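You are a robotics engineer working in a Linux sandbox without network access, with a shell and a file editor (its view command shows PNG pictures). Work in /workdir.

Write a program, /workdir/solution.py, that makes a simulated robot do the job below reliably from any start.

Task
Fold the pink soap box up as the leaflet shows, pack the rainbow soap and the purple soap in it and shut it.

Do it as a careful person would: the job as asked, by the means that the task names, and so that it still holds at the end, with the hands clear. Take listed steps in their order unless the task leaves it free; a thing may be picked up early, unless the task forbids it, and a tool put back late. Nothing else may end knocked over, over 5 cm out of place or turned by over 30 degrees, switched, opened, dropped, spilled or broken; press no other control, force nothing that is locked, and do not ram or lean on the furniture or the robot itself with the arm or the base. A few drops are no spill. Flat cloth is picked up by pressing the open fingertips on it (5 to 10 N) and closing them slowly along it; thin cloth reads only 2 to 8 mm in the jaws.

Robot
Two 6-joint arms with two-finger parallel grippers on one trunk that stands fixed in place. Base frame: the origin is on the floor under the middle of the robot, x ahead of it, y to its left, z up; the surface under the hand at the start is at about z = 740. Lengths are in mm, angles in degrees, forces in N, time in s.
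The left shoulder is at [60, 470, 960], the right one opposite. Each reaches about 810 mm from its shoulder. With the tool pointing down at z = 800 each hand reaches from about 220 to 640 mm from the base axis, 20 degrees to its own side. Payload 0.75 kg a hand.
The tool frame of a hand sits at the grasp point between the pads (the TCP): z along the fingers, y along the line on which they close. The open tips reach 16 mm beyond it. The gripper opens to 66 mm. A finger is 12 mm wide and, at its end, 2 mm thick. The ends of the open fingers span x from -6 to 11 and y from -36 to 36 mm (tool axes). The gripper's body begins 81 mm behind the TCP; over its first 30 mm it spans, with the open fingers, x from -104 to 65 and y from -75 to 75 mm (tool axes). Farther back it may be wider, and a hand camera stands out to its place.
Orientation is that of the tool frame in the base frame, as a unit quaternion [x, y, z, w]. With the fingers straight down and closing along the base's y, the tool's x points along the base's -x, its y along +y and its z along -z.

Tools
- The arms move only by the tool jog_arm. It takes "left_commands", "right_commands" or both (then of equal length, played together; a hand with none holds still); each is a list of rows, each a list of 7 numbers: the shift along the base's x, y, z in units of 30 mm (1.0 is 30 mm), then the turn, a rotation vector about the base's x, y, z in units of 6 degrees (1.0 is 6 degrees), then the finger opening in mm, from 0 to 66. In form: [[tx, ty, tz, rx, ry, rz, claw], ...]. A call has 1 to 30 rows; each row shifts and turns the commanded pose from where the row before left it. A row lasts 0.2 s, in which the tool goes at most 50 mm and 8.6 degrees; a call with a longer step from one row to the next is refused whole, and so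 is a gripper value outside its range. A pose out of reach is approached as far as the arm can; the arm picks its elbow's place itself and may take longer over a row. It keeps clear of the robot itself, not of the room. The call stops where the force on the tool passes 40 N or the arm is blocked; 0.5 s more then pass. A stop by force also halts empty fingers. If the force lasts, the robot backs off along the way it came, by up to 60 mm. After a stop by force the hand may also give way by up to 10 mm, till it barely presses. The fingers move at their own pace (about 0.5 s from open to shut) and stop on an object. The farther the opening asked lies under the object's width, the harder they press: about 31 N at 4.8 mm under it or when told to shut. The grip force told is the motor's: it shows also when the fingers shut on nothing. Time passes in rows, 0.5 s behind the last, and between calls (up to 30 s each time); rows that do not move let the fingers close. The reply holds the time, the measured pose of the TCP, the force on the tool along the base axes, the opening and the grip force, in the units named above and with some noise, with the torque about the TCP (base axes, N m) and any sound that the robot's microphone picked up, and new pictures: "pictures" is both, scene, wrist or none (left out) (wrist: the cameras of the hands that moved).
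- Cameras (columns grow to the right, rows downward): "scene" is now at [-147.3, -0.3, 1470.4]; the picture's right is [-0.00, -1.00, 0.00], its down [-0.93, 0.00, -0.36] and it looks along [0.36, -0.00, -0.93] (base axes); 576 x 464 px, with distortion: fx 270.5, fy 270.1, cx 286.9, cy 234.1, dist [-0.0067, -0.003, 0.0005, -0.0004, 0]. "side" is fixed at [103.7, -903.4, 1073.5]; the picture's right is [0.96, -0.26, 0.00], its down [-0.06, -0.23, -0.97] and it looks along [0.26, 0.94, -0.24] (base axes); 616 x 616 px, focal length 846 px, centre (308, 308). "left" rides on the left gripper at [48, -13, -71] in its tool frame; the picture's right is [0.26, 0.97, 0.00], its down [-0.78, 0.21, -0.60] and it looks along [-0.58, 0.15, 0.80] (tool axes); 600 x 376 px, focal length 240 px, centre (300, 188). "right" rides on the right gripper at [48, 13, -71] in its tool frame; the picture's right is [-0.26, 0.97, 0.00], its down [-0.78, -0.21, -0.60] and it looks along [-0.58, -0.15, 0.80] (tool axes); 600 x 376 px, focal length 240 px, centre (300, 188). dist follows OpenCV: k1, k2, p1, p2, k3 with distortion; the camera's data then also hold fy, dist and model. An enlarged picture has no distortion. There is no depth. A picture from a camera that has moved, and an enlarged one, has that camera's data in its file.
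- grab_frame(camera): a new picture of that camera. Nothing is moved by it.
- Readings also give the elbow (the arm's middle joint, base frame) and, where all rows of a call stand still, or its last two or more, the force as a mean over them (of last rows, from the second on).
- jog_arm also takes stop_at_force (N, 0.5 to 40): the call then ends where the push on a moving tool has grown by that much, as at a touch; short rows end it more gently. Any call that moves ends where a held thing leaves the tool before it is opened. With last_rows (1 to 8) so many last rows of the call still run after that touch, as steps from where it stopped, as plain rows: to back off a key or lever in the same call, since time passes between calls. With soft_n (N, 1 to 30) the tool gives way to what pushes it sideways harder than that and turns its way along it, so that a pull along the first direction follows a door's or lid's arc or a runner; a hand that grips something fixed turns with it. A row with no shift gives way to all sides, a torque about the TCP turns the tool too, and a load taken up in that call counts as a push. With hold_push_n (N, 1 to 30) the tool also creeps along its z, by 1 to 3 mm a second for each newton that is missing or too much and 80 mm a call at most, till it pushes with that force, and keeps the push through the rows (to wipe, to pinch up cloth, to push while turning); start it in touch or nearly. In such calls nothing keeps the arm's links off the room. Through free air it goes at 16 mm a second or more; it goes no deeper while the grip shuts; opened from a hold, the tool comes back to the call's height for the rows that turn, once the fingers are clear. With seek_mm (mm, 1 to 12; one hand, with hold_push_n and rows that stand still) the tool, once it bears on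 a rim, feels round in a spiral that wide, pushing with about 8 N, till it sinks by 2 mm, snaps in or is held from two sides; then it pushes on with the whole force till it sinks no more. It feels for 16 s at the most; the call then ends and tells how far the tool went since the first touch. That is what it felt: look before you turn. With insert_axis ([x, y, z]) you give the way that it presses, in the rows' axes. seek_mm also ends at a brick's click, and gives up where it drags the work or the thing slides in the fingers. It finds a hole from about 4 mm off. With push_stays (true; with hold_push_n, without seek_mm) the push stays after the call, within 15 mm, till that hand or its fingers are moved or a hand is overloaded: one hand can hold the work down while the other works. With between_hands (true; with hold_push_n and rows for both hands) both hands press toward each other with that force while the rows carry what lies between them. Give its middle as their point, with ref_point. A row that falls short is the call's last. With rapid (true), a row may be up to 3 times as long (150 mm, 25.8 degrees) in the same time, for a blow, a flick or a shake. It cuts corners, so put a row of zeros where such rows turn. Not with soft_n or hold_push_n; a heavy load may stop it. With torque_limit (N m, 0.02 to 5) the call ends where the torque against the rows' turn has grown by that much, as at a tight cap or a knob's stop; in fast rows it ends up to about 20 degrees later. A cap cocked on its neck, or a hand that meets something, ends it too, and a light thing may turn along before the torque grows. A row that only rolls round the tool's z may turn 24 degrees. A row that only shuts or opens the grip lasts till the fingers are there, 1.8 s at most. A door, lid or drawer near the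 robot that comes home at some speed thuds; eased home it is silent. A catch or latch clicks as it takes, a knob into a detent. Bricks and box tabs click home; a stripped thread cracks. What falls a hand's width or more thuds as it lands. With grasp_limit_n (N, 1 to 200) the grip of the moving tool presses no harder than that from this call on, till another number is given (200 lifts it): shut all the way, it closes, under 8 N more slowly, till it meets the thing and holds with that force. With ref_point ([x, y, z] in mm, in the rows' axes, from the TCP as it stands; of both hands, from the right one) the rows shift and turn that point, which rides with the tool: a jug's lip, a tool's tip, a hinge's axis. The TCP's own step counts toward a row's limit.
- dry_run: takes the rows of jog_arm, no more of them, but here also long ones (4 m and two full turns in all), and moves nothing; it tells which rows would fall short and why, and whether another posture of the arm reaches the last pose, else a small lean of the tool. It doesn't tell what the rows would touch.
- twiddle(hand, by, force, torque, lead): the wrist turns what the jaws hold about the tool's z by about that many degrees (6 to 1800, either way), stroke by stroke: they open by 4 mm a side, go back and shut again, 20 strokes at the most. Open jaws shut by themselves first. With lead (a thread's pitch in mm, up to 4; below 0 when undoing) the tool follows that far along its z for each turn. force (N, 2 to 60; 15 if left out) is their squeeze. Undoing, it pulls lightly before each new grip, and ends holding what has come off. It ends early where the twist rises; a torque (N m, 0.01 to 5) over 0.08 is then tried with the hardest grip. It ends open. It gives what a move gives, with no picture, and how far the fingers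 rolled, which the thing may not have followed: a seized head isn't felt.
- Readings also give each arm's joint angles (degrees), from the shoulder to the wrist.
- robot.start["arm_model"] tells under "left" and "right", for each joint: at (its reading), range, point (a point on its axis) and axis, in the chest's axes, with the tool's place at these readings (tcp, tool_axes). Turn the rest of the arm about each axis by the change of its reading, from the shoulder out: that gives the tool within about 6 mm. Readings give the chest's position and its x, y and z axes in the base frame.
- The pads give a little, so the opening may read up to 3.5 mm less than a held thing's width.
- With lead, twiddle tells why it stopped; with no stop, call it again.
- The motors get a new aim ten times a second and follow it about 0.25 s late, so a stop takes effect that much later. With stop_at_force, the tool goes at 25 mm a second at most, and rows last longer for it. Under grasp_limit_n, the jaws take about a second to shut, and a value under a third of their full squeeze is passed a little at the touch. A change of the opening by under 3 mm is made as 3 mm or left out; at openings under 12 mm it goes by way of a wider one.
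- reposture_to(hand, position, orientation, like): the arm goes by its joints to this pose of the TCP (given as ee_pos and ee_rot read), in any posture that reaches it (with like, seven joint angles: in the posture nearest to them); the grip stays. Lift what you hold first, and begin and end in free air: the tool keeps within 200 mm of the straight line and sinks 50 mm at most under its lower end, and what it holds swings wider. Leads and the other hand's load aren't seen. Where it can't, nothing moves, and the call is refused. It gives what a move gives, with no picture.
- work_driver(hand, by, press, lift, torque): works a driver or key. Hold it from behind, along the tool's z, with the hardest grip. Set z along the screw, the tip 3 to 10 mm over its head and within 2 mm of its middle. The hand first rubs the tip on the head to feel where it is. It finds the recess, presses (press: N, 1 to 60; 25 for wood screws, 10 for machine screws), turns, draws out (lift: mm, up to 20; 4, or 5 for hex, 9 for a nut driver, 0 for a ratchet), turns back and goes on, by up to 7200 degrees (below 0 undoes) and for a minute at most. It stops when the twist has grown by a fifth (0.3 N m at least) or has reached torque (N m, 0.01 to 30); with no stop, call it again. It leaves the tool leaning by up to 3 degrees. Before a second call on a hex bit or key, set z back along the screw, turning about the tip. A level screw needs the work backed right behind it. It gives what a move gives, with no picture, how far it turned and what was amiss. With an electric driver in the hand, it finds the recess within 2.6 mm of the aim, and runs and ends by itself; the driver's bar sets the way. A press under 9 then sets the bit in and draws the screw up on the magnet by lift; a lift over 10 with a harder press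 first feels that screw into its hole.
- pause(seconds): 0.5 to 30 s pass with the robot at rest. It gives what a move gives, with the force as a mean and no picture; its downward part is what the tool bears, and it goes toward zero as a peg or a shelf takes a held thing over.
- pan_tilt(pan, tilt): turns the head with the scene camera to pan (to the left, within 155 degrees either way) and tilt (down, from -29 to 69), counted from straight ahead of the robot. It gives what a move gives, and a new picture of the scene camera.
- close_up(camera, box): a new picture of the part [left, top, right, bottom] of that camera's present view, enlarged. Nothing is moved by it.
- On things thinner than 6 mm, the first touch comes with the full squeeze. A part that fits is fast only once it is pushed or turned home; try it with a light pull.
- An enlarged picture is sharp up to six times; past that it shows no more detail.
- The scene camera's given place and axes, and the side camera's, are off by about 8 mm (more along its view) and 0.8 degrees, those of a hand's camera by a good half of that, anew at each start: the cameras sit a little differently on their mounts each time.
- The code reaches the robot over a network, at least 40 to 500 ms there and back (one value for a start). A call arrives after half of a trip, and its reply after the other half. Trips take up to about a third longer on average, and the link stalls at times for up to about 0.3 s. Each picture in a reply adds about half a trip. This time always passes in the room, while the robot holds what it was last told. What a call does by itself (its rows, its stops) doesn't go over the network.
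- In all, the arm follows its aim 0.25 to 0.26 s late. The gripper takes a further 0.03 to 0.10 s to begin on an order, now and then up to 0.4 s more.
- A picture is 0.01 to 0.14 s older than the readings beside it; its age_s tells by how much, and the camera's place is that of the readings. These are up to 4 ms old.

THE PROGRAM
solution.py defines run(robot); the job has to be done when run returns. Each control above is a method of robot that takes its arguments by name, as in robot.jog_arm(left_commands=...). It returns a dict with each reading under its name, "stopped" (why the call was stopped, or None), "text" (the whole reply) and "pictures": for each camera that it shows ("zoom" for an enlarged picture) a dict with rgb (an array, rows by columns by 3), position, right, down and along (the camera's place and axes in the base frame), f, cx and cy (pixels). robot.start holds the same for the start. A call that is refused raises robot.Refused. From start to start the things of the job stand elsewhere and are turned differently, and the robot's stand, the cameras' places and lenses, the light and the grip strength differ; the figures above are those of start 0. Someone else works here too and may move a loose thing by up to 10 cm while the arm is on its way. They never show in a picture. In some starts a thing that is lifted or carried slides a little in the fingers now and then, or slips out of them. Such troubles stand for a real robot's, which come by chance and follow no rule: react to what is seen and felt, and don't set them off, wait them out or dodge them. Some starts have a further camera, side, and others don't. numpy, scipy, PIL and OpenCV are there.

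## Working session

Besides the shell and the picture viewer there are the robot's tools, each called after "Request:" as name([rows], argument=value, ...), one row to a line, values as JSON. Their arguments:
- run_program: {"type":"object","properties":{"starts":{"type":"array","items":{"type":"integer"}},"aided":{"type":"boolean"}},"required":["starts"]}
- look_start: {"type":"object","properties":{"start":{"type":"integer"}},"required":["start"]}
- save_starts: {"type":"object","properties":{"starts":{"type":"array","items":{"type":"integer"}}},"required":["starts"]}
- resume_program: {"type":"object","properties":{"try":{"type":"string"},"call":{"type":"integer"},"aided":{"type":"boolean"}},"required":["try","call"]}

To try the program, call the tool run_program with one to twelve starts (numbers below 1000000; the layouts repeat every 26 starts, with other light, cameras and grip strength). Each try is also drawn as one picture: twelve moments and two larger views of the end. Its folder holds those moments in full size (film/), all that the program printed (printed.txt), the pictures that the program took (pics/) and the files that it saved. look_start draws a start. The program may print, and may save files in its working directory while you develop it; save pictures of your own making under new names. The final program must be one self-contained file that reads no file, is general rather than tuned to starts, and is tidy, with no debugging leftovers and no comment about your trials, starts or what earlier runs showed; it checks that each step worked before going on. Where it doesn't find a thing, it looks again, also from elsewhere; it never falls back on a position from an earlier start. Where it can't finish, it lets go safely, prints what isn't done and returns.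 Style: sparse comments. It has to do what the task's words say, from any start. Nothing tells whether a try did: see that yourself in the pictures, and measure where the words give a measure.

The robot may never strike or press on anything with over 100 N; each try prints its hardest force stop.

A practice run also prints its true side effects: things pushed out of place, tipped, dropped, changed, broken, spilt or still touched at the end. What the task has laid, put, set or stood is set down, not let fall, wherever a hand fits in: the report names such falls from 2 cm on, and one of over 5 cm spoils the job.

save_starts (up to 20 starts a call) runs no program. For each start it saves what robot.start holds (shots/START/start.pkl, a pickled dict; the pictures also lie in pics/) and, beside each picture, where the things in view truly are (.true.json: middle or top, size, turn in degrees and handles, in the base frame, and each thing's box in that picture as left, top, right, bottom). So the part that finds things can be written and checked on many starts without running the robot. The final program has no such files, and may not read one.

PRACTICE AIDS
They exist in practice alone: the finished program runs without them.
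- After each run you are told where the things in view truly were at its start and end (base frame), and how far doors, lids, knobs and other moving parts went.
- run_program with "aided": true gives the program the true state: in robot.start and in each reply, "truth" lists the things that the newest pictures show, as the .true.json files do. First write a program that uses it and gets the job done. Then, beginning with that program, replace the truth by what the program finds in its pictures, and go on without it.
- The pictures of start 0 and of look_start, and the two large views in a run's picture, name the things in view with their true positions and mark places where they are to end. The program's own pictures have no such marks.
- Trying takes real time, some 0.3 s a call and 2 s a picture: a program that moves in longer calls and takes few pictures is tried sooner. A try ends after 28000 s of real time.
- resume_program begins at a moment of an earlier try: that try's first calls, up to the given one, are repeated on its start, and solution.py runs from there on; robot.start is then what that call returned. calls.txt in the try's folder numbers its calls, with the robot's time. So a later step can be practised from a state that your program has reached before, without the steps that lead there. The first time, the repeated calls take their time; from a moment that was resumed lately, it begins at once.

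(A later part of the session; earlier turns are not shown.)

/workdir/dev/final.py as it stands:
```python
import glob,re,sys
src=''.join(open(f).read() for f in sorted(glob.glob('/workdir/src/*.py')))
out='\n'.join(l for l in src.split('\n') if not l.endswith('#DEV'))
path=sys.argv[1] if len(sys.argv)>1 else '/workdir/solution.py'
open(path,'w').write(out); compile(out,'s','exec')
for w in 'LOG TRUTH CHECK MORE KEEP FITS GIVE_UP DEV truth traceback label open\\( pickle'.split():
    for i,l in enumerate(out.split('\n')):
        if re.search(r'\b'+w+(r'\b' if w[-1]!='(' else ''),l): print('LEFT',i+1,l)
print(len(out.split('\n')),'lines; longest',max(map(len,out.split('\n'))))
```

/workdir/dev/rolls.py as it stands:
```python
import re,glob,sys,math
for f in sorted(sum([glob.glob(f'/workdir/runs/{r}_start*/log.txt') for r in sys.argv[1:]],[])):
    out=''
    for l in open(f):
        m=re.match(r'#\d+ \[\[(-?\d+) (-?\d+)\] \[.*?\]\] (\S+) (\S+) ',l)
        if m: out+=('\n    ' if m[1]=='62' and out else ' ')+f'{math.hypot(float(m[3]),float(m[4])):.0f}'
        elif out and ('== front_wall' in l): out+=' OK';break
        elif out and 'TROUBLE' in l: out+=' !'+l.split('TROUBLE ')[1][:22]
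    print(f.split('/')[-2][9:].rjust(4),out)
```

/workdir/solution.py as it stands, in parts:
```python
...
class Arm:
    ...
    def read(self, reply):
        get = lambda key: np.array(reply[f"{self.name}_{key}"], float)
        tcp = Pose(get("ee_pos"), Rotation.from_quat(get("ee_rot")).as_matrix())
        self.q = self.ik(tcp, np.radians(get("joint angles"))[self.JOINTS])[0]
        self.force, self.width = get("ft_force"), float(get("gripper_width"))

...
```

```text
truly, parts that move: pink soap box back wall turns from 90 (shut) to 0 (open) degrees: -0 at the start, -0.1 to 91 on the way, 86.4 at the end; pink soap box right side turns from 90 (shut) to 0 (open) degrees: 0 at the start, 0 to 139.4 on the way, 90 at the end; pink soap box right back ear turns from 90 (shut) to 0 (open) degrees: 0 at the start, -11 to 144.8 on the way, 90 at the end; pink soap box front wall turns from 90 (shut) to 0 (open) degrees: -0 at the start, -0.1 to 89.8 on the way, 89.2 at the end; pink soap box lid turns from 90 (shut) to 0 (open) degrees: -0 at the start, -0.1 to 97.2 on the way, 97.2 at the end; pink soap box wall top turns from 90 (shut) to 0 (open) degrees: -0 at the start, -0.1 to 113.6 on the way, 86 at the end; pink soap box left side turns from 90 (shut) to 0 (open) degrees: 0 at the start, 0 to 138.1 on the way, 90 at the end; pink soap box left back ear turns from 90 (shut) to 0 (open) degrees: 0 at the start, -8.1 to 143.9 on the way, 90 at the end

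start 349: the program ran to its end; ended at 1110 s after 527 calls; force stops 0; side effects: none; picture: runs/103_start349/film.png
truly, at the start (base frame, mm): pink soap box middle [341.0, 54.0, 741.0], turned -117.0 degrees; rainbow soap middle [404.0, -203.0, 758.0], turned 73.0 degrees; pink soap box inside top [342.0, 53.0, 743.0], turned -117.0 degrees; purple soap middle [315.0, -169.0, 758.0], turned 66.0 degrees; pink soap box left side middle [388.0, 148.0, 741.0], turned to 0.0 degrees (shut 90.0, open 0.0); pink soap box left back ear middle [449.0, 116.0, 741.0], turned to 0.0 degrees (shut 90.0, open 0.0); pink soap box left front ear middle [325.0, 179.0, 741.0], turned to 0.0 degrees (shut 90.0, open 0.0); pink soap box back wall middle [403.0, 23.0, 741.0], turned to -0.0 degrees (shut 90.0, open 0.0); pink soap box left lid wing middle [505.0, 77.0, 741.0], turned to 0.0 degrees (shut 90.0, open 0.0); pink soap box front wall middle [279.0, 86.0, 741.0], turned to -0.0 degrees (shut 90.0, open 0.0); soap board middle [360.0, -186.0, 743.0], turned 69.0 degrees; pink soap box wall top middle [259.0, 95.0, 741.0], turned to -0.0 degrees (shut 90.0, open 0.0); pink soap box lid middle [461.0, -6.0, 741.0], turned to -0.0 degrees (shut 90.0, open 0.0); pink soap box inner wall middle [241.0, 105.0, 741.0], turned to -0.0 degrees (shut 90.0, open 0.0); pink soap box right lid wing middle [420.0, -92.0, 741.0], turned to 0.0 degrees (shut 90.0, open 0.0); pink soap box right side middle [294.0, -39.0, 741.0], turned to 0.0 degrees (shut 90.0, open 0.0)
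truly, at the end (base frame, mm): pink soap box middle [370.0, 41.0, 741.0], turned -8.0 degrees; rainbow soap middle [333.0, 51.0, 755.0], turned 82.0 degrees; pink soap box inside top [370.0, 43.0, 743.0], turned -8.0 degrees; purple soap middle [404.0, 39.0, 755.0], turned 83.0 degrees; soap board middle [360.0, -186.0, 743.0], turned 69.0 degrees; pink soap box back wall middle [377.0, 93.0, 760.0], turned to 86.4 degrees (shut 90.0, open 0.0); pink soap box left back ear middle [311.0, 98.0, 759.0], turned to 89.5 degrees (shut 90.0, open 0.0); pink soap box right back ear middle [441.0, 80.0, 759.0], turned to 89.9 degrees (shut 90.0, open 0.0)
truly, parts that move: pink soap box left side turns from 90 (shut) to 0 (open) degrees: 0 at the start, 0 to 137.6 on the way, 89.9 at the end; pink soap box left back ear turns from 90 (shut) to 0 (open) degrees: 0 at the start, -7 to 143.2 on the way, 89.5 at the end; pink soap box left front ear turns from 90 (shut) to 0 (open) degrees: 0 at the start, -7 to 143.8 on the way, 89.4 at the end; pink soap box back wall turns from 90 (shut) to 0 (open) degrees: -0 at the start, -0.4 to 90.7 on the way, 86.4 at the end; pink soap box left lid wing turns from 90 (shut) to 0 (open) degrees: 0 at the start, 0 to 172 on the way, 97.2 at the end; pink soap box front wall turns from 90 (shut) to 0 (open) degrees: -0 at the start, -0 to 92.1 on the way, 89.2 at the end; pink soap box wall top turns from 90 (shut) to 0 (open) degrees: -0 at the start, -0 to 111.7 on the way, 82.4 at the end; pink soap box lid turns from 90 (shut) to 0 (open) degrees: -0 at the start, -0.2 to 97.2 on the way, 97.2 at the end

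start 351: the program ran to its end; ended at 1165 s after 583 calls; force stops 0; side effects: none; picture: runs/103_start351/film.png
truly, at the start (base frame, mm): pink soap box middle [331.0, 227.0, 741.0], turned -123.0 degrees; rainbow soap middle [367.0, -188.0, 758.0], turned 36.0 degrees; pink soap box inside top [332.0, 226.0, 743.0], turned -123.0 degrees; purple soap middle [316.0, -106.0, 758.0], turned 29.0 degrees; pink soap box left back ear middle [446.0, 276.0, 741.0], turned to 0.0 degrees (shut 90.0, open 0.0); pink soap box left side middle [388.0, 314.0, 741.0], turned to 0.0 degrees (shut 90.0, open 0.0); pink soap box back wall middle [389.0, 188.0, 741.0], turned to -0.0 degrees (shut 90.0, open 0.0); soap board middle [342.0, -147.0, 743.0], turned 32.0 degrees; pink soap box left lid wing middle [497.0, 231.0, 741.0], turned to 0.0 degrees (shut 90.0, open 0.0); pink soap box left front ear middle [329.0, 353.0, 741.0], turned to 0.0 degrees (shut 90.0, open 0.0); pink soap box lid middle [443.0, 153.0, 741.0], turned to -0.0 degrees (shut 90.0, open 0.0); pink soap box front wall middle [272.0, 265.0, 741.0], turned to -0.0 degrees (shut 90.0, open 0.0); pink soap box wall top middle [254.0, 277.0, 741.0], turned to -0.0 degrees (shut 90.0, open 0.0); pink soap box inner wall middle [237.0, 288.0, 741.0], turned to -0.0 degrees (shut 90.0, open 0.0); pink soap box lid flap middle [493.0, 120.0, 741.0], turned to 0.0 degrees (shut 90.0, open 0.0); pink soap box right lid wing middle [393.0, 73.0, 741.0], turned to 0.0 degrees (shut 90.0, open 0.0)
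truly, at the end (base frame, mm): pink soap box middle [356.0, 60.0, 741.0], turned -7.0 degrees; rainbow soap middle [323.0, 66.0, 755.0], turned -97.0 degrees; pink soap box inside top [356.0, 61.0, 743.0], turned -7.0 degrees; purple soap middle [392.0, 56.0, 755.0], turned -98.0 degrees; soap board middle [342.0, -146.0, 743.0], turned 32.0 degrees; pink soap box back wall middle [362.0, 112.0, 760.0], turned to 86.3 degrees (shut 90.0, open 0.0); pink soap box left back ear middle [296.0, 115.0, 759.0], turned to 90.0 degrees (shut 90.0, open 0.0); pink soap box right back ear middle [427.0, 100.0, 759.0], turned to 90.2 degrees (shut 90.0, open 0.0); pink soap box lid middle [357.0, 67.0, 775.0], turned to 96.5 degrees (shut 90.0, open 0.0)
truly, parts that move: pink soap box left back ear turns from 90 (shut) to 0 (open) degrees: 0 at the start, -9.4 to 142.9 on the way, 90 at the end; pink soap box left side turns from 90 (shut) to 0 (open) degrees: 0 at the start, 0 to 138.7 on the way, 89.7 at the end; pink soap box back wall turns from 90 (shut) to 0 (open) degrees: -0 at the start, -0.1 to 90.7 on the way, 86.3 at the end; pink soap box left lid wing turns from 90 (shut) to 0 (open) degrees: 0 at the start, -0.2 to 172 on the way, 94.7 at the end; pink soap box left front ear turns from 90 (shut) to 0 (open) degrees: 0 at the start, -9.4 to 144.4 on the way, 89.4 at the end; pink soap box lid turns from 90 (shut) to 0 (open) degrees: -0 at the start, -0.2 to 96.5 on the way, 96.5 at the end; pink soap box front wall turns from 90 (shut) to 0 (open) degrees: -0 at the start, -0.1 to 89.8 on the way, 89.3 at the end; pink soap box wall top turns from 90 (shut) to 0 (open) degrees: -0 at the start, -0 to 114.1 on the way, 84.6 at the end

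start 353: the program ran to its end; ended at 1289 s after 615 calls; force stops 0; side effects: none; picture: runs/103_start353/film.png
truly, at the start (base frame, mm): pink soap box middle [350.0, 93.0, 741.0], turned -9.0 degrees; rainbow soap middle [416.0, -259.0, 758.0], turned 45.0 degrees; pink soap box inside top [350.0, 95.0, 743.0], turned -9.0 degrees; purple soap middle [353.0, -187.0, 758.0], turned 38.0 degrees; pink soap box back wall middle [361.0, 162.0, 741.0], turned to -0.0 degrees (shut 90.0, open 0.0); pink soap box left side middle [246.0, 110.0, 741.0], turned to 0.0 degrees (shut 90.0, open 0.0); pink soap box left back ear middle [258.0, 178.0, 741.0], turned to 0.0 degrees (shut 90.0, open 0.0); pink soap box lid middle [371.0, 226.0, 741.0], turned to -0.0 degrees (shut 90.0, open 0.0); pink soap box front wall middle [338.0, 24.0, 741.0], turned to -0.0 degrees (shut 90.0, open 0.0); pink soap box left lid wing middle [278.0, 243.0, 741.0], turned to 0.0 degrees (shut 90.0, open 0.0); pink soap box wall top middle [335.0, 3.0, 741.0], turned to -0.0 degrees (shut 90.0, open 0.0); pink soap box left front ear middle [235.0, 41.0, 741.0], turned to 0.0 degrees (shut 90.0, open 0.0); pink soap box right side middle [453.0, 76.0, 741.0], turned to 0.0 degrees (shut 90.0, open 0.0); pink soap box right back ear middle [464.0, 144.0, 741.0], turned to 0.0 degrees (shut 90.0, open 0.0); pink soap box inner wall middle [332.0, -18.0, 741.0], turned to -0.0 degrees (shut 90.0, open 0.0); pink soap box right lid wing middle [465.0, 213.0, 741.0], turned to 0.0 degrees (shut 90.0, open 0.0)
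truly, at the end (base frame, mm): pink soap box middle [393.0, 10.0, 741.0], turned 4.0 degrees; rainbow soap middle [355.0, 9.0, 755.0], turned -86.0 degrees; pink soap box inside top [393.0, 12.0, 743.0], turned 4.0 degrees; purple soap middle [421.0, 14.0, 755.0], turned -85.0 degrees; soap board middle [385.0, -223.0, 743.0], turned 41.0 degrees
truly, parts that move: pink soap box back wall turns from 90 (shut) to 0 (open) degrees: -0 at the start, -0.2 to 90.7 on the way, 86.4 at the end; pink soap box left side turns from 90 (shut) to 0 (open) degrees: 0 at the start, -0.1 to 139.9 on the way, 89.9 at the end; pink soap box left back ear turns from 90 (shut) to 0 (open) degrees: 0 at the start, -12 to 142.5 on the way, 89.8 at the end; pink soap box lid turns from 90 (shut) to 0 (open) degrees: -0 at the start, -0.3 to 97.1 on the way, 97.1 at the end; pink soap box front wall turns from 90 (shut) to 0 (open) degrees: -0 at the start, -0.1 to 91.8 on the way, 89.3 at the end; pink soap box left lid wing turns from 90 (shut) to 0 (open) degrees: 0 at the start, 0 to 172 on the way, 96.4 at the end; pink soap box wall top turns from 90 (shut) to 0 (open) degrees: -0 at the start, -0.3 to 116.6 on the way, 84.5 at the end; pink soap box left front ear turns from 90 (shut) to 0 (open) degrees: 0 at the start, -12 to 143.2 on the way, 89.4 at the end

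start 357: the program ran to its end; ended at 1274 s after 572 calls; force stops 0; side effects: none; picture: runs/103_start357/film.png
truly, at the start (base frame, mm): pink soap box middle [388.0, 100.0, 741.0], turned -58.0 degrees; rainbow soap middle [413.0, -279.0, 758.0], turned -84.0 degrees; pink soap box inside top [389.0, 101.0, 743.0], turned -58.0 degrees; purple soap middle [509.0, -276.0, 758.0], turned -91.0 degrees; soap board middle [461.0, -278.0, 743.0], turned -88.0 degrees; pink soap box right front ear middle [384.0, -26.0, 741.0], turned to 0.0 degrees (shut 90.0, open 0.0); pink soap box inner wall middle [293.0, 40.0, 741.0], turned to -0.0 degrees (shut 90.0, open 0.0); pink soap box wall top middle [310.0, 51.0, 741.0], turned to -0.0 degrees (shut 90.0, open 0.0); pink soap box front wall middle [329.0, 63.0, 741.0], turned to -0.0 degrees (shut 90.0, open 0.0); pink soap box left front ear middle [273.0, 151.0, 741.0], turned to 0.0 degrees (shut 90.0, open 0.0); pink soap box right side middle [443.0, 11.0, 741.0], turned to 0.0 degrees (shut 90.0, open 0.0); pink soap box left side middle [332.0, 188.0, 741.0], turned to 0.0 degrees (shut 90.0, open 0.0); pink soap box back wall middle [447.0, 137.0, 741.0], turned to -0.0 degrees (shut 90.0, open 0.0); pink soap box left back ear middle [391.0, 225.0, 741.0], turned to 0.0 degrees (shut 90.0, open 0.0); pink soap box right back ear middle [501.0, 48.0, 741.0], turned to 0.0 degrees (shut 90.0, open 0.0); pink soap box lid middle [501.0, 171.0, 741.0], turned to -0.0 degrees (shut 90.0, open 0.0)
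truly, at the end (base frame, mm): pink soap box middle [394.0, 29.0, 741.0], turned -3.0 degrees; rainbow soap middle [361.0, 35.0, 755.0], turned -93.0 degrees; pink soap box inside top [394.0, 31.0, 743.0], turned -3.0 degrees; purple soap middle [428.0, 30.0, 755.0], turned -93.0 degrees; soap board middle [461.0, -277.0, 743.0], turned -88.0 degrees; pink soap box back wall middle [397.0, 82.0, 760.0], turned to 86.3 degrees (shut 90.0, open 0.0); pink soap box left back ear middle [331.0, 81.0, 759.0], turned to 89.2 degrees (shut 90.0, open 0.0)
truly, parts that move: pink soap box right front ear turns from 90 (shut) to 0 (open) degrees: 0 at the start, -11.6 to 143.1 on the way, 89.4 at the end; pink soap box inner wall turns from 90 (shut) to 0 (open) degrees: -0 at the start, -0 to 102.5 on the way, 92.8 at the end; pink soap box wall top turns from 90 (shut) to 0 (open) degrees: -0 at the start, -0 to 106.5 on the way, 87.1 at the end; pink soap box front wall turns from 90 (shut) to 0 (open) degrees: -0 at the start, -0.1 to 91.9 on the way, 89.2 at the end; pink soap box left front ear turns from 90 (shut) to 0 (open) degrees: 0 at the start, -10.6 to 143.2 on the way, 89.4 at the end; pink soap box right side turns from 90 (shut) to 0 (open) degrees: 0 at the start, 0 to 139.7 on the way, 90 at the end; pink soap box left side turns from 90 (shut) to 0 (open) degrees: 0 at the start, 0 to 139.2 on the way, 90 at the end; pink soap box back wall turns from 90 (shut) to 0 (open) degrees: -0 at the start, -0.2 to 91 on the way, 86.3 at the end

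start 363: the program ran to its end; ended at 1337 s after 557 calls; force stops 0; side effects: none; picture: runs/103_start363/film.png
truly, at the start (base frame, mm): pink soap box middle [376.0, 97.0, 741.0], turned -7.0 degrees; rainbow soap middle [499.0, -362.0, 758.0], turned 3.0 degrees; pink soap box inside top [376.0, 98.0, 743.0], turned -7.0 degrees; purple soap middle [500.0, -266.0, 758.0], turned -4.0 degrees; soap board middle [500.0, -314.0, 743.0], turned -1.0 degrees; pink soap box left front ear middle [264.0, 39.0, 741.0], turned to 0.0 degrees (shut 90.0, open 0.0); pink soap box left side middle [272.0, 109.0, 741.0], turned to 0.0 degrees (shut 90.0, open 0.0); pink soap box front wall middle [367.0, 27.0, 741.0], turned to -0.0 degrees (shut 90.0, open 0.0); pink soap box wall top middle [365.0, 6.0, 741.0], turned to -0.0 degrees (shut 90.0, open 0.0); pink soap box inner wall middle [362.0, -15.0, 741.0], turned to -0.0 degrees (shut 90.0, open 0.0); pink soap box left back ear middle [280.0, 177.0, 741.0], turned to 0.0 degrees (shut 90.0, open 0.0); pink soap box back wall middle [384.0, 166.0, 741.0], turned to -0.0 degrees (shut 90.0, open 0.0); pink soap box right front ear middle [471.0, 14.0, 741.0], turned to 0.0 degrees (shut 90.0, open 0.0); pink soap box left lid wing middle [298.0, 243.0, 741.0], turned to 0.0 degrees (shut 90.0, open 0.0); pink soap box right side middle [480.0, 84.0, 741.0], turned to 0.0 degrees (shut 90.0, open 0.0); pink soap box lid middle [392.0, 230.0, 741.0], turned to -0.0 degrees (shut 90.0, open 0.0)
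truly, at the end (base frame, mm): pink soap box middle [379.0, 27.0, 741.0], turned 0.0 degrees; rainbow soap middle [344.0, 29.0, 755.0], turned -90.0 degrees; pink soap box inside top [379.0, 29.0, 743.0], turned 0.0 degrees; purple soap middle [412.0, 28.0, 755.0], turned -90.0 degrees; soap board middle [499.0, -314.0, 743.0], turned -1.0 degrees; pink soap box back wall middle [379.0, 80.0, 760.0], turned to 86.3 degrees (shut 90.0, open 0.0); pink soap box right back ear middle [444.0, 76.0, 759.0], turned to 89.2 degrees (shut 90.0, open 0.0)
truly, parts that move: pink soap box left front ear turns from 90 (shut) to 0 (open) degrees: 0 at the start, -16.7 to 142.2 on the way, 89.4 at the end; pink soap box left side turns from 90 (shut) to 0 (open) degrees: 0 at the start, -0.1 to 141.8 on the way, 90 at the end; pink soap box front wall turns from 90 (shut) to 0 (open) degrees: -0 at the start, -0.1 to 93.4 on the way, 89.2 at the end; pink soap box wall top turns from 90 (shut) to 0 (open) degrees: -0 at the start, -0 to 108.9 on the way, 81.2 at the end; pink soap box inner wall turns from 90 (shut) to 0 (open) degrees: -0 at the start, -0.3 to 108.3 on the way, 97.6 at the end; pink soap box left back ear turns from 90 (shut) to 0 (open) degrees: 0 at the start, -16.7 to 142.7 on the way, 89.2 at the end; pink soap box back wall turns from 90 (shut) to 0 (open) degrees: -0 at the start, -0.1 to 90.8 on the way, 86.3 at the end; pink soap box right front ear turns from 90 (shut) to 0 (open) degrees: 0 at the start, -1 to 141.1 on the way, 89.4 at the end
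```

```bash
cd /workdir; python3 dev/final.py; cp -r src dev/src_v10; cp solution.py dev/solution_v10.py; grep -n "TROUBLE\|force on\|REACH\|ODD\|pinch" runs/103_start*/log.txt | cut -c9-220; python3 dev/rolls.py 103
```

```text
LEFT 899         patches, _ = ndimage.label(grown(tall, 20))
2002 lines; longest 120
_start340/log.txt:119:#207 STOP stopped in row 1 (right hand): the force on the tool passed its limit at 40 N (the reading True
_start340/log.txt:123:#211 TROUBLE stopped in row 1 (right hand): the force on the tool passed its limit at 40 N (the readings are from after the stop); the commanded pose is now the measured one | 
_start343/log.txt:142:#262 TROUBLE the front wall rose without bending | 
_start343/log.txt:149:#272 pinch 2.0 |  {IW:11.6 WT:17.7 FW:16.1} at [345. 155. 155.   1.]
_start343/log.txt:150:#274 pinch turned 2.0 [-2.8  5.6  5.5] |  {IW:71.9 WT:43.4 FW:14.4} at [345. 149. 156.  11.]
_start343/log.txt:151:#277 pinch done |  {IW:41.6 WT:22.5 FW:16.6} at [343. 155. 155.   1.]
_start343/log.txt:209:#389 TROUBLE the tabs didn't click |  {IW:86.6 WT:22.3 FW:33.3 BW:28.4 LFE:82.3 RFE:84.2 LS:81.5} at [342. 158. 155.  29.]
_start343/log.txt:242:#456 STOP stopped in row 3 (left hand): the force on the tool passed its limit at 49 N (the readings True
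_start343/log.txt:243:#457 TROUBLE stopped in row 3 (left hand): the force on the tool passed its limit at 49 N (the readings are from after the stop); the commanded pose is now the measured one |  {FW:98.2 RFE:1
_start343/log.txt:260:#476 STOP stopped in row 2 (left hand): the force on the tool passed its limit at 40 N (the readings True
_start343/log.txt:261:#477 TROUBLE stopped in row 2 (left hand): the force on the tool passed its limit at 40 N (the readings are from after the stop); the commanded pose is now the measured one |  {WT:31.9 BW:5.
_start343/log.txt:318:#582 TROUBLE the tabs didn't click |  {IW:106 WT:19.4 BW:31.1 FW:37.1 LID:1.1 LFE:80.3 RFE:80.3} at [342. 148. 154.  32.]
_start343/log.txt:373:#690 TROUBLE the tabs didn't click |  {BW:8.6 IW:98.0 WT:34.7 FW:55.7 LFE:124 RFE:125} at [342. 151. 154.   9.]
_start343/log.txt:392:#714 TROUBLE the box isn't where it was expected | 
_start351/log.txt:284:#513 TROUBLE stopped in row 6 (right hand): the held thing left the tool; the commanded pose is now the measured one | 
 338  1 1 2 2 1 1 2 1 1 2 2 4 OK
 340  0 0 0 1 1 1 2 2 2 1 1 1 OK
 341  1 0 1 0 2 1 1 2 6 2 2 3 OK
 342  0 1 0 0 1 2 1 1 3 1 1 1 OK
 343  1 0 1 1 1 2 1 2 1 2 2 1 !the tabs didn't click 
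    0 1 3 5 3 4 5 5 !stopped in row 3 (left !stopped in row 2 (left
    0 1 2 1 2 1 1 3 3 4 4 4 !the tabs didn't click 
    2 2 1 3 2 4 2 1 1 2 4 0 !the tabs didn't click  !the box isn't where it
 346  1 1 1 1 0 1 2 4 3 3 4 2 OK
 348  2 2 1 1 1 1 1 1 1 1 1 2 OK
 349  1 1 1 1 1 1 1 3 2 2 3 2 OK
 351  0 2 1 1 0 1 1 1 3 1 1 0 OK
 353  2 1 1 1 0 1 1 2 0 2 0 1 OK
 357  1 1 2 1 1 1 2 2 3 1 1 4 OK
 363  1 1 1 0 2 1 1 1 3 1 2 1 OK
```

```bash
cd /workdir && awk '/do front wall/{c++} c>=1' runs/103_start343/log.txt | grep -v " press \| soap " | head -100 | cut -c1-210
```

```text
#213 do front wall [339.9 158.3 156.6] 0.17 left [[-90 [0.0 40.0 -60.0 36.0 0.60]] [-90 [0.0 68.0 -60.0 36.0 0.60]]]
#215 locate left [[120 1.00] [117 1.00]] [0.8 0.7] {}  |  err [0.7 3.  0.5]
#217 locate right [[113 0.99] [120 0.99]] [-1.7 -2.6] {}  |  err [-0.9  0.4  0.9]
#222 locate left [[93 1.00] [92 1.00]] [0.3 0.4] {}  |  err [1.  3.4 0.5]
#224 table [5.6 0.8] [-3.1  6.8 21.2]
#228 pressed [4.2 0.8] [-5.7 18.4 21. ] |  | [-3.  10.4] 9 | [-4.9 18.6] 9 | [-8.1 26.6] 7 | [-11.2  32.9] 7 | [-15.5  40.4] 5 | [-20.5  47.4] 7
#236 pried [-20.5  47.4] 46.8 |  {IW:9.7 WT:11.4 FW:32.1}
#242 [73 0 12] [79.1  0.8] |  {IW:-0.10 WT:-1.1 FW:4.6}
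#244 [71.5 8 8] [72.3  7.3] |  {FW:10.7}
#246 [70 15 3] [70.3 15.3] |  {WT:-0.10 FW:16.1}
#248 [66 23 -4] [67.8 23.5] |  {IW:2.5 WT:3.3 FW:19.4}
#250 [60 27 -8] [64.4 28.5] |  {IW:6.4 WT:7.1} at [341. 154. 155.   0.]
#252 [51 29 -6] [45.  34.7] |  {IW:21.6 WT:35.7 FW:20.9}
#254 [38 29 3] [32. 32.] |  {IW:19.2 WT:33.9 FW:29.8}
#256 [26 27 10] [25.4 27.8] |  {IW:11.6 WT:27.2 FW:41.0}
#258 bent [25.4 27.8] |  {IW:10.4 WT:23.4 FW:43.3}
#262 locate left [[77 1.00] [78 1.00]] [-0.  -2.7] {front wall:24.9 wall top:20.8} [[33195 15.3 34.5] [33233 24.9 20.8] [33226 21.9 25.5]] |  {IW:9.3 WT:16.1 FW:22.2} err [0.  3.6 0.7]
#262 TROUBLE the front wall rose without bending | 
#269 find_box 1.1 [345 162 156]
#269 survey err [-4.1  8.3  0.8] at [344. 153. 155.   0.]
#269 do wall top [339.9 161.3 155.8] 0.0 left [[-1 None]]
#271 locate left [[128 0.92] [136 0.92]] [4.5 1. ] {}  |  err [0.4 9.3 0.8]
#272 pinch 2.0 |  {IW:11.6 WT:17.7 FW:16.1} at [345. 155. 155.   1.]
#274 pinch turned 2.0 [-2.8  5.6  5.5] |  {IW:71.9 WT:43.4 FW:14.4} at [345. 149. 156.  11.]
#277 pinch done |  {IW:41.6 WT:22.5 FW:16.6} at [343. 155. 155.   1.]
#279 LAG left [ 3.5 -5.7 -2.1]
#279 == wall_top t 627 real 1132
#279 plan front wall here 0.18 there [340.  140.  165.8] 0.34 0.13
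#279 do front wall [344.4 162.3 155.8] 0.18 left [[-90 [0.0 40.0 -60.0 36.0 0.60]] [-90 [0.0 68.0 -60.0 36.0 0.60]]]
#281 locate left [[99 0.98] [97 0.98]] [-0.  -3.2] {front wall:12.7 wall top:50.5 inner wall:15.9}  |  err [ 1.4  4.1 -0. ]
#283 locate right [[96 1.00] [99 1.00]] [-2.4 -3.2] {}  |  err [-1.1  0.9  0.5]
#288 locate left [[82 0.99] [86 0.99]] [ 0.2 -0. ] {}  |  err [0.6 4.1 0.1]
#292 swing [-1.1  1.9] |  {BW:1.0 FW:78.8 LFE:86.7 RFE:86.7 LS:79.8}
#294 over [-1.1  1.9] |  {FW:82.5}
#298 locate left [[155 1.00] [158 1.00]] [-1.  -1.9] {front wall:44.3} [[24229 44.3] [24223 44.2] [24223 44.2]] |  {LFE:83.4 FW:45.8 RFE:84.0} err [0.7 3.2 0.1]
#298 == curled t 669 real 1203
#307 [[62 26] [34 51]] 0.27 1.3 0.46 28.3 | 
#309 [[42 21] [16 50]] -0.06 -0.15 -0.95 28.6 |  {WT:25.0 IW:45.3 FW:52.3}
#312 [[25 20] [0 50]] -1.2 -0.49 -0.75 27.3 |  {WT:31.2 IW:53.7 FW:68.4}
#314 [[14 25] [-13 56]] 0.45 1.0 0.09 28.6 |  {WT:27.6 IW:49.2 FW:72.2 LFE:84.8 RFE:84.9}
#316 [[7 28] [-20 58]] 0.06 0.51 0.84 29.5 |  {FW:75.2 RS:79.7}
#318 [[4 29] [-25 54]] 0.16 1.6 0.01 29.1 |  {WT:28.7 IW:51.3 FW:80.3 LFE:86.9 RFE:87.0}
#321 [[4 28] [-27 46]] 0.30 0.41 -0.15 28.6 |  {WT:34.1 IW:61.8 FW:81.2}
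#325 [[3 24] [-28 37]] 0.94 1.4 -0.82 29.2 |  {WT:40.3 IW:71.7}
#327 [[3 20] [-27 29]] -0.47 -0.27 -0.62 28.6 |  {WT:42.8 IW:84.9 FW:86.1 LFE:88.6 RFE:88.6}
#329 [[2 17] [-24 22]] -1.5 0.97 0.52 27.8 |  {WT:39.9 IW:97.2 FW:87.7 LS:81.1 RS:81.1}
#332 STOP stopped in row 3 (left hand): the held thing left the tool; the commanded pose is now the  True
#334 [[2 12] [-21 15]] -2.2 -0.45 1.2 27.7 |  {IW:108 LS:83.6 RS:83.6}
#336 STOP stopped in row 1 (left hand): the held thing left the tool; the commanded pose is now the  True
#337 [[2 9] [-19 11]] -1.3 0.34 0.90 28.5 |  {IW:114 FW:89.1 LS:84.5 RS:84.5}
#338 == rolled t 711 real 1285
#339 rock -9 0 [0 -14] 3.2 21.8 0 |  {IW:115 WT:36.6}
#341 rock -7 0 [0 -14] 3.1 20.0 0 |  {IW:122 WT:30.5 LFE:89.5 RFE:89.5}
#343 rock -8 0 [6 -2] 4.3 20.0 0 |  {FW:90.0 IW:124 WT:29.4}
#345 rock -8 0 [11 -2] 4.3 19.7 0 | 
#347 rock -8 0 [15 -2] 4.1 19.7 0 | 
#349 rock -4 0 [12 -14] 2.9 19.4 0 |  {BW:0.0} at [342. 158. 156.   0.]
#351 rock -5 15 [12 -14] 3.7 18.3 0 |  {IW:127 BW:1.8 WT:33.0 LS:85.6 RS:85.6} at [342. 160. 156.   2.]
#353 rock -4 0 [12 -14] 2.7 18.8 0 |  {IW:124 BW:0.0} at [342. 160. 156.   0.]
#355 rock -5 15 [12 -14] 3.4 17.7 0 |  {IW:128 BW:1.5} at [343. 162. 156.   2.]
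#357 rock -4 -6 [12 -14] 3.8 18.8 0 |  {IW:125 BW:0.0 WT:29.8} at [343. 162. 156.   0.]
#359 rock -4 0 [12 -14] 2.8 17.7 0 |  {IW:128}
#361 rock -5 15 [12 -14] 3.3 16.8 0 |  {IW:130 WT:32.7 LID:1.4 LS:86.6 RS:86.6}
#363 rock -4 0 [0 -14] 2.8 17.7 0 |  {IW:128 WT:29.6}
#365 rock -5 15 [12 -14] 3.4 17.1 0 |  {IW:131 WT:31.5} at [344. 164. 156.   1.]
#367 rock -4 -6 [12 -14] 4.2 18.6 0 |  {IW:127 WT:28.2}
#369 rock -4 0 [12 -14] 2.8 17.4 0 |  {IW:130}
#371 rock -5 15 [12 -14] 3.2 16.5 0 |  {IW:131 BW:-1.3 WT:31.7 LS:87.5 RS:87.5}
#373 rock -4 0 [0 -14] 2.8 17.1 0 |  {IW:126 WT:35.7 BW:-0.0}
#375 rock -5 15 [12 -14] 2.9 13.9 0 |  {IW:125 WT:46.4}
#377 rock -4 -6 [0 -14] 3.9 14.5 0 |  {IW:124 WT:43.8}
#379 rock -4 0 [0 -14] 3.1 10.7 0 |  {IW:125 WT:49.6}
#381 rock -5 15 [0 -14] 2.7 13.0 0 |  {IW:119 WT:54.4 BW:-1.2}
#383 rock -4 0 [0 -14] 2.8 11.6 0 |  {IW:121 WT:52.3 BW:-0.10}
#385 rock -5 15 [0 -14] 2.9 13.3 0 |  {BW:-1.2}
#387 rock -4 -6 [0 -14] 3.7 12.5 0 |  {WT:50.9 BW:-0.0}
#389 TROUBLE the tabs didn't click |  {IW:86.6 WT:22.3 FW:33.3 BW:28.4 LFE:82.3 RFE:84.2 LS:81.5} at [342. 158. 155.  29.]
#396 find_box 1.1 [345 171 158]
#396 find_box 1.1 [345 171 158]
#396 find_box 1.00 [339 165 161]
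#396 states [[15571 35.1 63.8 17.2] [15748 27.3 19.9 71.2] [14851 78.4 79.7 99.0]]
#396 survey {WT:23.3 IW:77.9 FW:48.9 RS:82.4 BW:6.9} err [-4.9  5.4  0.4] at [345. 163. 156.   0.]
#396 plan front wall here 0.18 there [340.  140.  166.4] 0.35 0.14
#396 do front wall [340.1 168.4 156.4] 0.18 left [[-90 [0.0 40.0 -60.0 36.0 0.60]] [-90 [0.0 68.0 -60.0 36.0 0.60]]]
#398 locate left [[57 0.62] [57 0.68]] [0. 0.] {front wall:27.3 wall top:19.9 inner wall:71.2}  |  err [-4.9  5.4  0.4]
#400 locate left [[82 0.74] [87 0.94]] [  3.5 -11.3] {front wall:37.3 wall top:12.0 inner wall:100}  |  err [-1.4 -6.   0.6]
#403 locate right [[93 0.78] [92 0.77]] [-0.1  5.8] {}  |  err [-1.5 -0.1  0.3]
#409 locate left [[63 0.90] [61 0.90]] [ 2.8 -2.1] {}  |  err [ 2.4 -6.1  0. ] at [344. 161. 156.   0.]
#413 swing [-0.1  1.8] |  {WT:29.1 FW:91.4 LFE:95.5 RFE:96.5 LS:80.6} at [344. 160. 155.   2.]
#415 over [-0.1  1.8] |  {RS:81.5}
#419 locate left [[63 0.81] [71 0.80]] [-3.8 -4.8] {front wall:39.3} [[24989 39.3] [24902 37.9] [24756 36.1]] |  {LID:0.10 LFE:83.4 FW:53.0 RFE:84.0} err [-1.5 -7.9  0.9] at [344. 158. 155.   0.]
#419 == curled t 843 real 1575
#427 [[62 26] [34 51]] -0.04 -0.42 -0.14 27.6 |  at [344. 160. 155.   7.]
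#429 [[42 21] [16 50]] 1.1 0.98 -1.5 27.9 |  {BW:4.3 FW:76.1 LFE:86.0 RFE:86.3} at [344. 160. 155.   4.]
#433 [[25 20] [0 50]] 3.4 -0.48 0.65 29.2 |  {WT:39.5 FW:93.0 IW:64.1 LFE:105 RFE:107 LS:79.5}
#437 [[14 25] [-13 56]] -4.5 -0.64 -0.21 29.4 |  {WT:28.3 FW:91.1 BW:8.0 IW:59.5 LFE:116 RFE:116 LS:67.7 RS:67.7} at [343. 159. 155.   8.]
#441 [[7 28] [-20 58]] 1.6 -2.3 1.1 30.6 |  {WT:26.4 FW:93.2 LFE:117 RFE:117}
#445 [[4 29] [-25 54]] 2.7 -2.7 2.0 30.8 |  {WT:24.1 FW:98.3 IW:60.6 LFE:124 RFE:125 LS:70.9 RS:71.0}
#449 [[4 28] [-27 46]] 0.91 5.2 0.35 32.9 |  {BW:6.5 LFE:126 RFE:127} at [343. 158. 155.   6.]
#451 STOP stopped in row 3 (left hand): the held thing left the tool; the commanded pose is now the  True
```

```bash
cd /workdir && cmp solution.py dev/solution_v10.py && echo same && wc -l solution.py && python3 -c "import ast;ast.parse(open('solution.py').read())" && grep -n "open(\|pickle\|truth\|imwrite" solution.py | head
```

```text
same
2001 solution.py
```

Request:
run_program(starts=[364,367,369,371,373,375,377,380,382,384,386,388])

```text
start 364: the program ran to its end; ended at 1407 s after 545 calls; force stops 0; side effects: none; picture: runs/104_start364/film.png
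truly, at the start (base frame, mm): pink soap box middle [259.0, 41.0, 741.0], turned -102.0 degrees; rainbow soap middle [352.0, -259.0, 758.0], turned -169.0 degrees; pink soap box inside top [260.0, 41.0, 743.0], turned -102.0 degrees; purple soap middle [363.0, -354.0, 758.0], turned -176.0 degrees; pink soap box back wall middle [327.0, 26.0, 741.0], turned to -0.0 degrees (shut 90.0, open 0.0); pink soap box right back ear middle [303.0, -75.0, 741.0], turned to 0.0 degrees (shut 90.0, open 0.0); pink soap box right side middle [236.0, -61.0, 741.0], turned to 0.0 degrees (shut 90.0, open 0.0); pink soap box lid middle [390.0, 12.0, 741.0], turned to -0.0 degrees (shut 90.0, open 0.0); pink soap box front wall middle [190.0, 56.0, 741.0], turned to -0.0 degrees (shut 90.0, open 0.0); pink soap box right lid wing middle [371.0, -80.0, 741.0], turned to 0.0 degrees (shut 90.0, open 0.0); pink soap box right front ear middle [167.0, -45.0, 741.0], turned to 0.0 degrees (shut 90.0, open 0.0); pink soap box wall top middle [170.0, 61.0, 741.0], turned to -0.0 degrees (shut 90.0, open 0.0); pink soap box left back ear middle [348.0, 128.0, 741.0], turned to 0.0 degrees (shut 90.0, open 0.0); pink soap box left side middle [281.0, 144.0, 741.0], turned to 0.0 degrees (shut 90.0, open 0.0); pink soap box inner wall middle [149.0, 66.0, 741.0], turned to -0.0 degrees (shut 90.0, open 0.0); pink soap box left lid wing middle [412.0, 104.0, 741.0], turned to 0.0 degrees (shut 90.0, open 0.0)
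truly, at the end (base frame, mm): pink soap box middle [382.0, 49.0, 741.0], turned -7.0 degrees; rainbow soap middle [346.0, 63.0, 755.0], turned 83.0 degrees; pink soap box inside top [382.0, 51.0, 743.0], turned -7.0 degrees; purple soap middle [414.0, 55.0, 755.0], turned 83.0 degrees; soap board middle [358.0, -307.0, 743.0], turned -173.0 degrees; pink soap box back wall middle [388.0, 102.0, 760.0], turned to 86.3 degrees (shut 90.0, open 0.0); pink soap box left back ear middle [322.0, 105.0, 759.0], turned to 89.2 degrees (shut 90.0, open 0.0); pink soap box right back ear middle [453.0, 89.0, 759.0], turned to 89.2 degrees (shut 90.0, open 0.0)
truly, parts that move: pink soap box back wall turns from 90 (shut) to 0 (open) degrees: -0 at the start, -0.1 to 91 on the way, 86.3 at the end; pink soap box right back ear turns from 90 (shut) to 0 (open) degrees: 0 at the start, -9.7 to 142.8 on the way, 89.2 at the end; pink soap box right side turns from 90 (shut) to 0 (open) degrees: 0 at the start, 0 to 138.8 on the way, 89.9 at the end; pink soap box lid turns from 90 (shut) to 0 (open) degrees: -0 at the start, -0.1 to 97 on the way, 97 at the end; pink soap box front wall turns from 90 (shut) to 0 (open) degrees: -0 at the start, -0.1 to 92 on the way, 89.2 at the end; pink soap box right lid wing turns from 90 (shut) to 0 (open) degrees: 0 at the start, -0.1 to 172 on the way, 97.1 at the end; pink soap box right front ear turns from 90 (shut) to 0 (open) degrees: 0 at the start, -9.7 to 143.3 on the way, 89.4 at the end; pink soap box wall top turns from 90 (shut) to 0 (open) degrees: -0 at the start, -0 to 125.2 on the way, 88.1 at the end

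start 367: the program ran to its end; ended at 1242 s after 502 calls; force stops 0; side effects: none; picture: runs/104_start367/film.png
truly, at the start (base frame, mm): pink soap box middle [391.0, 170.0, 741.0], turned -180.0 degrees; rainbow soap middle [380.0, -108.0, 758.0], turned -169.0 degrees; pink soap box inside top [391.0, 168.0, 743.0], turned -180.0 degrees; purple soap middle [391.0, -204.0, 758.0], turned -176.0 degrees; soap board middle [386.0, -156.0, 743.0], turned -173.0 degrees; pink soap box right back ear middle [286.0, 101.0, 741.0], turned to 0.0 degrees (shut 90.0, open 0.0); pink soap box right side middle [286.0, 170.0, 741.0], turned to 0.0 degrees (shut 90.0, open 0.0); pink soap box back wall middle [391.0, 100.0, 741.0], turned to -0.0 degrees (shut 90.0, open 0.0); pink soap box right lid wing middle [296.0, 33.0, 741.0], turned to 0.0 degrees (shut 90.0, open 0.0); pink soap box right front ear middle [286.0, 240.0, 741.0], turned to 0.0 degrees (shut 90.0, open 0.0); pink soap box lid middle [391.0, 36.0, 741.0], turned to -0.0 degrees (shut 90.0, open 0.0); pink soap box lid flap middle [391.0, -24.0, 741.0], turned to 0.0 degrees (shut 90.0, open 0.0); pink soap box front wall middle [391.0, 240.0, 741.0], turned to -0.0 degrees (shut 90.0, open 0.0); pink soap box wall top middle [391.0, 261.0, 741.0], turned to -0.0 degrees (shut 90.0, open 0.0); pink soap box inner wall middle [391.0, 282.0, 741.0], turned to -0.0 degrees (shut 90.0, open 0.0); pink soap box left back ear middle [495.0, 101.0, 741.0], turned to 0.0 degrees (shut 90.0, open 0.0)
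truly, at the end (base frame, mm): pink soap box middle [371.0, 46.0, 741.0], turned -1.0 degrees; rainbow soap middle [331.0, 49.0, 755.0], turned -89.0 degrees; pink soap box inside top [371.0, 47.0, 743.0], turned -1.0 degrees; purple soap middle [403.0, 46.0, 755.0], turned 89.0 degrees; soap board middle [386.0, -156.0, 743.0], turned -173.0 degrees; pink soap box back wall middle [371.0, 98.0, 760.0], turned to 86.3 degrees (shut 90.0, open 0.0); pink soap box left back ear middle [305.0, 95.0, 759.0], turned to 89.2 degrees (shut 90.0, open 0.0); pink soap box right back ear middle [437.0, 93.0, 759.0], turned to 89.2 degrees (shut 90.0, open 0.0)
truly, parts that move: pink soap box right back ear turns from 90 (shut) to 0 (open) degrees: 0 at the start, -9.4 to 142.6 on the way, 89.2 at the end; pink soap box right side turns from 90 (shut) to 0 (open) degrees: 0 at the start, 0 to 138.6 on the way, 90 at the end; pink soap box back wall turns from 90 (shut) to 0 (open) degrees: -0 at the start, -10.8 to 90.7 on the way, 86.3 at the end; pink soap box right lid wing turns from 90 (shut) to 0 (open) degrees: 0 at the start, -0.1 to 169.5 on the way, 94.1 at the end; pink soap box right front ear turns from 90 (shut) to 0 (open) degrees: 0 at the start, -9.4 to 142 on the way, 89.4 at the end; pink soap box lid turns from 90 (shut) to 0 (open) degrees: -0 at the start, -0.3 to 97 on the way, 97 at the end; pink soap box lid flap turns from 90 (shut) to 0 (open) degrees: 0 at the start, 0 to 102.4 on the way, 82 at the end; pink soap box front wall turns from 90 (shut) to 0 (open) degrees: -0 at the start, -0.1 to 91.1 on the way, 89.2 at the end

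start 369: the program ran to its end; ended at 1111 s after 486 calls; force stops 0; side effects: none; picture: runs/104_start369/film.png
truly, at the start (base frame, mm): pink soap box middle [378.0, 115.0, 741.0], turned 32.0 degrees; rainbow soap middle [369.0, -202.0, 758.0], turned -69.0 degrees; pink soap box inside top [377.0, 117.0, 743.0], turned 32.0 degrees; purple soap middle [461.0, -175.0, 758.0], turned -76.0 degrees; soap board middle [415.0, -189.0, 743.0], turned -73.0 degrees; pink soap box left front ear middle [327.0, 0.0, 741.0], turned to 0.0 degrees (shut 90.0, open 0.0); pink soap box back wall middle [341.0, 174.0, 741.0], turned to -0.0 degrees (shut 90.0, open 0.0); pink soap box inner wall middle [438.0, 20.0, 741.0], turned to -0.0 degrees (shut 90.0, open 0.0); pink soap box left back ear middle [253.0, 118.0, 741.0], turned to 0.0 degrees (shut 90.0, open 0.0); pink soap box lid middle [307.0, 229.0, 741.0], turned to -0.0 degrees (shut 90.0, open 0.0); pink soap box left side middle [290.0, 60.0, 741.0], turned to 0.0 degrees (shut 90.0, open 0.0); pink soap box left lid wing middle [226.0, 181.0, 741.0], turned to 0.0 degrees (shut 90.0, open 0.0); pink soap box wall top middle [427.0, 38.0, 741.0], turned to -0.0 degrees (shut 90.0, open 0.0); pink soap box right back ear middle [430.0, 229.0, 741.0], turned to 0.0 degrees (shut 90.0, open 0.0); pink soap box front wall middle [415.0, 56.0, 741.0], turned to -0.0 degrees (shut 90.0, open 0.0); pink soap box lid flap middle [275.0, 280.0, 741.0], turned to 0.0 degrees (shut 90.0, open 0.0)
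truly, at the end (base frame, mm): pink soap box middle [378.0, 44.0, 741.0], turned -4.0 degrees; rainbow soap middle [341.0, 54.0, 755.0], turned -92.0 degrees; pink soap box inside top [379.0, 45.0, 743.0], turned -4.0 degrees; purple soap middle [412.0, 44.0, 755.0], turned -94.0 degrees; soap board middle [415.0, -189.0, 743.0], turned -73.0 degrees; soap box leaflet middle [713.0, 278.0, 873.0], turned -83.0 degrees; pink soap box back wall middle [382.0, 96.0, 760.0], turned to 86.3 degrees (shut 90.0, open 0.0); pink soap box left back ear middle [316.0, 97.0, 759.0], turned to 89.2 degrees (shut 90.0, open 0.0); pink soap box right back ear middle [447.0, 88.0, 759.0], turned to 89.2 degrees (shut 90.0, open 0.0)
truly, parts that move: pink soap box left front ear turns from 90 (shut) to 0 (open) degrees: 0 at the start, -9 to 141.5 on the way, 89.4 at the end; pink soap box back wall turns from 90 (shut) to 0 (open) degrees: -0 at the start, -0.5 to 90.7 on the way, 86.3 at the end; pink soap box inner wall turns from 90 (shut) to 0 (open) degrees: -0 at the start, -1.3 to 108 on the way, 96.9 at the end; pink soap box left back ear turns from 90 (shut) to 0 (open) degrees: 0 at the start, -9 to 145.1 on the way, 89.2 at the end; pink soap box lid turns from 90 (shut) to 0 (open) degrees: -0 at the start, -0.3 to 97.2 on the way, 97.2 at the end; pink soap box left side turns from 90 (shut) to 0 (open) degrees: 0 at the start, 0 to 138.5 on the way, 90 at the end; pink soap box left lid wing turns from 90 (shut) to 0 (open) degrees: 0 at the start, 0 to 172 on the way, 96.4 at the end; pink soap box wall top turns from 90 (shut) to 0 (open) degrees: -0 at the start, -0 to 111.2 on the way, 81.9 at the end

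start 371: the program ran to its end; ended at 1127 s after 499 calls; force stops 0; side effects: none; picture: runs/104_start371/film.png
truly, at the start (base frame, mm): pink soap box middle [327.0, 120.0, 741.0], turned 8.0 degrees; rainbow soap middle [435.0, -205.0, 758.0], turned 6.0 degrees; pink soap box inside top [327.0, 122.0, 743.0], turned 8.0 degrees; purple soap middle [431.0, -109.0, 758.0], turned -1.0 degrees; pink soap box back wall middle [318.0, 189.0, 741.0], turned to -0.0 degrees (shut 90.0, open 0.0); pink soap box front wall middle [336.0, 51.0, 741.0], turned to -0.0 degrees (shut 90.0, open 0.0); pink soap box lid middle [309.0, 253.0, 741.0], turned to -0.0 degrees (shut 90.0, open 0.0); pink soap box right side middle [431.0, 134.0, 741.0], turned to 0.0 degrees (shut 90.0, open 0.0); pink soap box left side middle [223.0, 106.0, 741.0], turned to 0.0 degrees (shut 90.0, open 0.0); pink soap box right back ear middle [421.0, 202.0, 741.0], turned to 0.0 degrees (shut 90.0, open 0.0); pink soap box left back ear middle [214.0, 174.0, 741.0], turned to 0.0 degrees (shut 90.0, open 0.0); pink soap box wall top middle [339.0, 30.0, 741.0], turned to -0.0 degrees (shut 90.0, open 0.0); soap board middle [433.0, -157.0, 743.0], turned 2.0 degrees; pink soap box inner wall middle [342.0, 9.0, 741.0], turned to -0.0 degrees (shut 90.0, open 0.0); pink soap box right front ear middle [440.0, 64.0, 741.0], turned to 0.0 degrees (shut 90.0, open 0.0); pink soap box right lid wing middle [403.0, 268.0, 741.0], turned to 0.0 degrees (shut 90.0, open 0.0)
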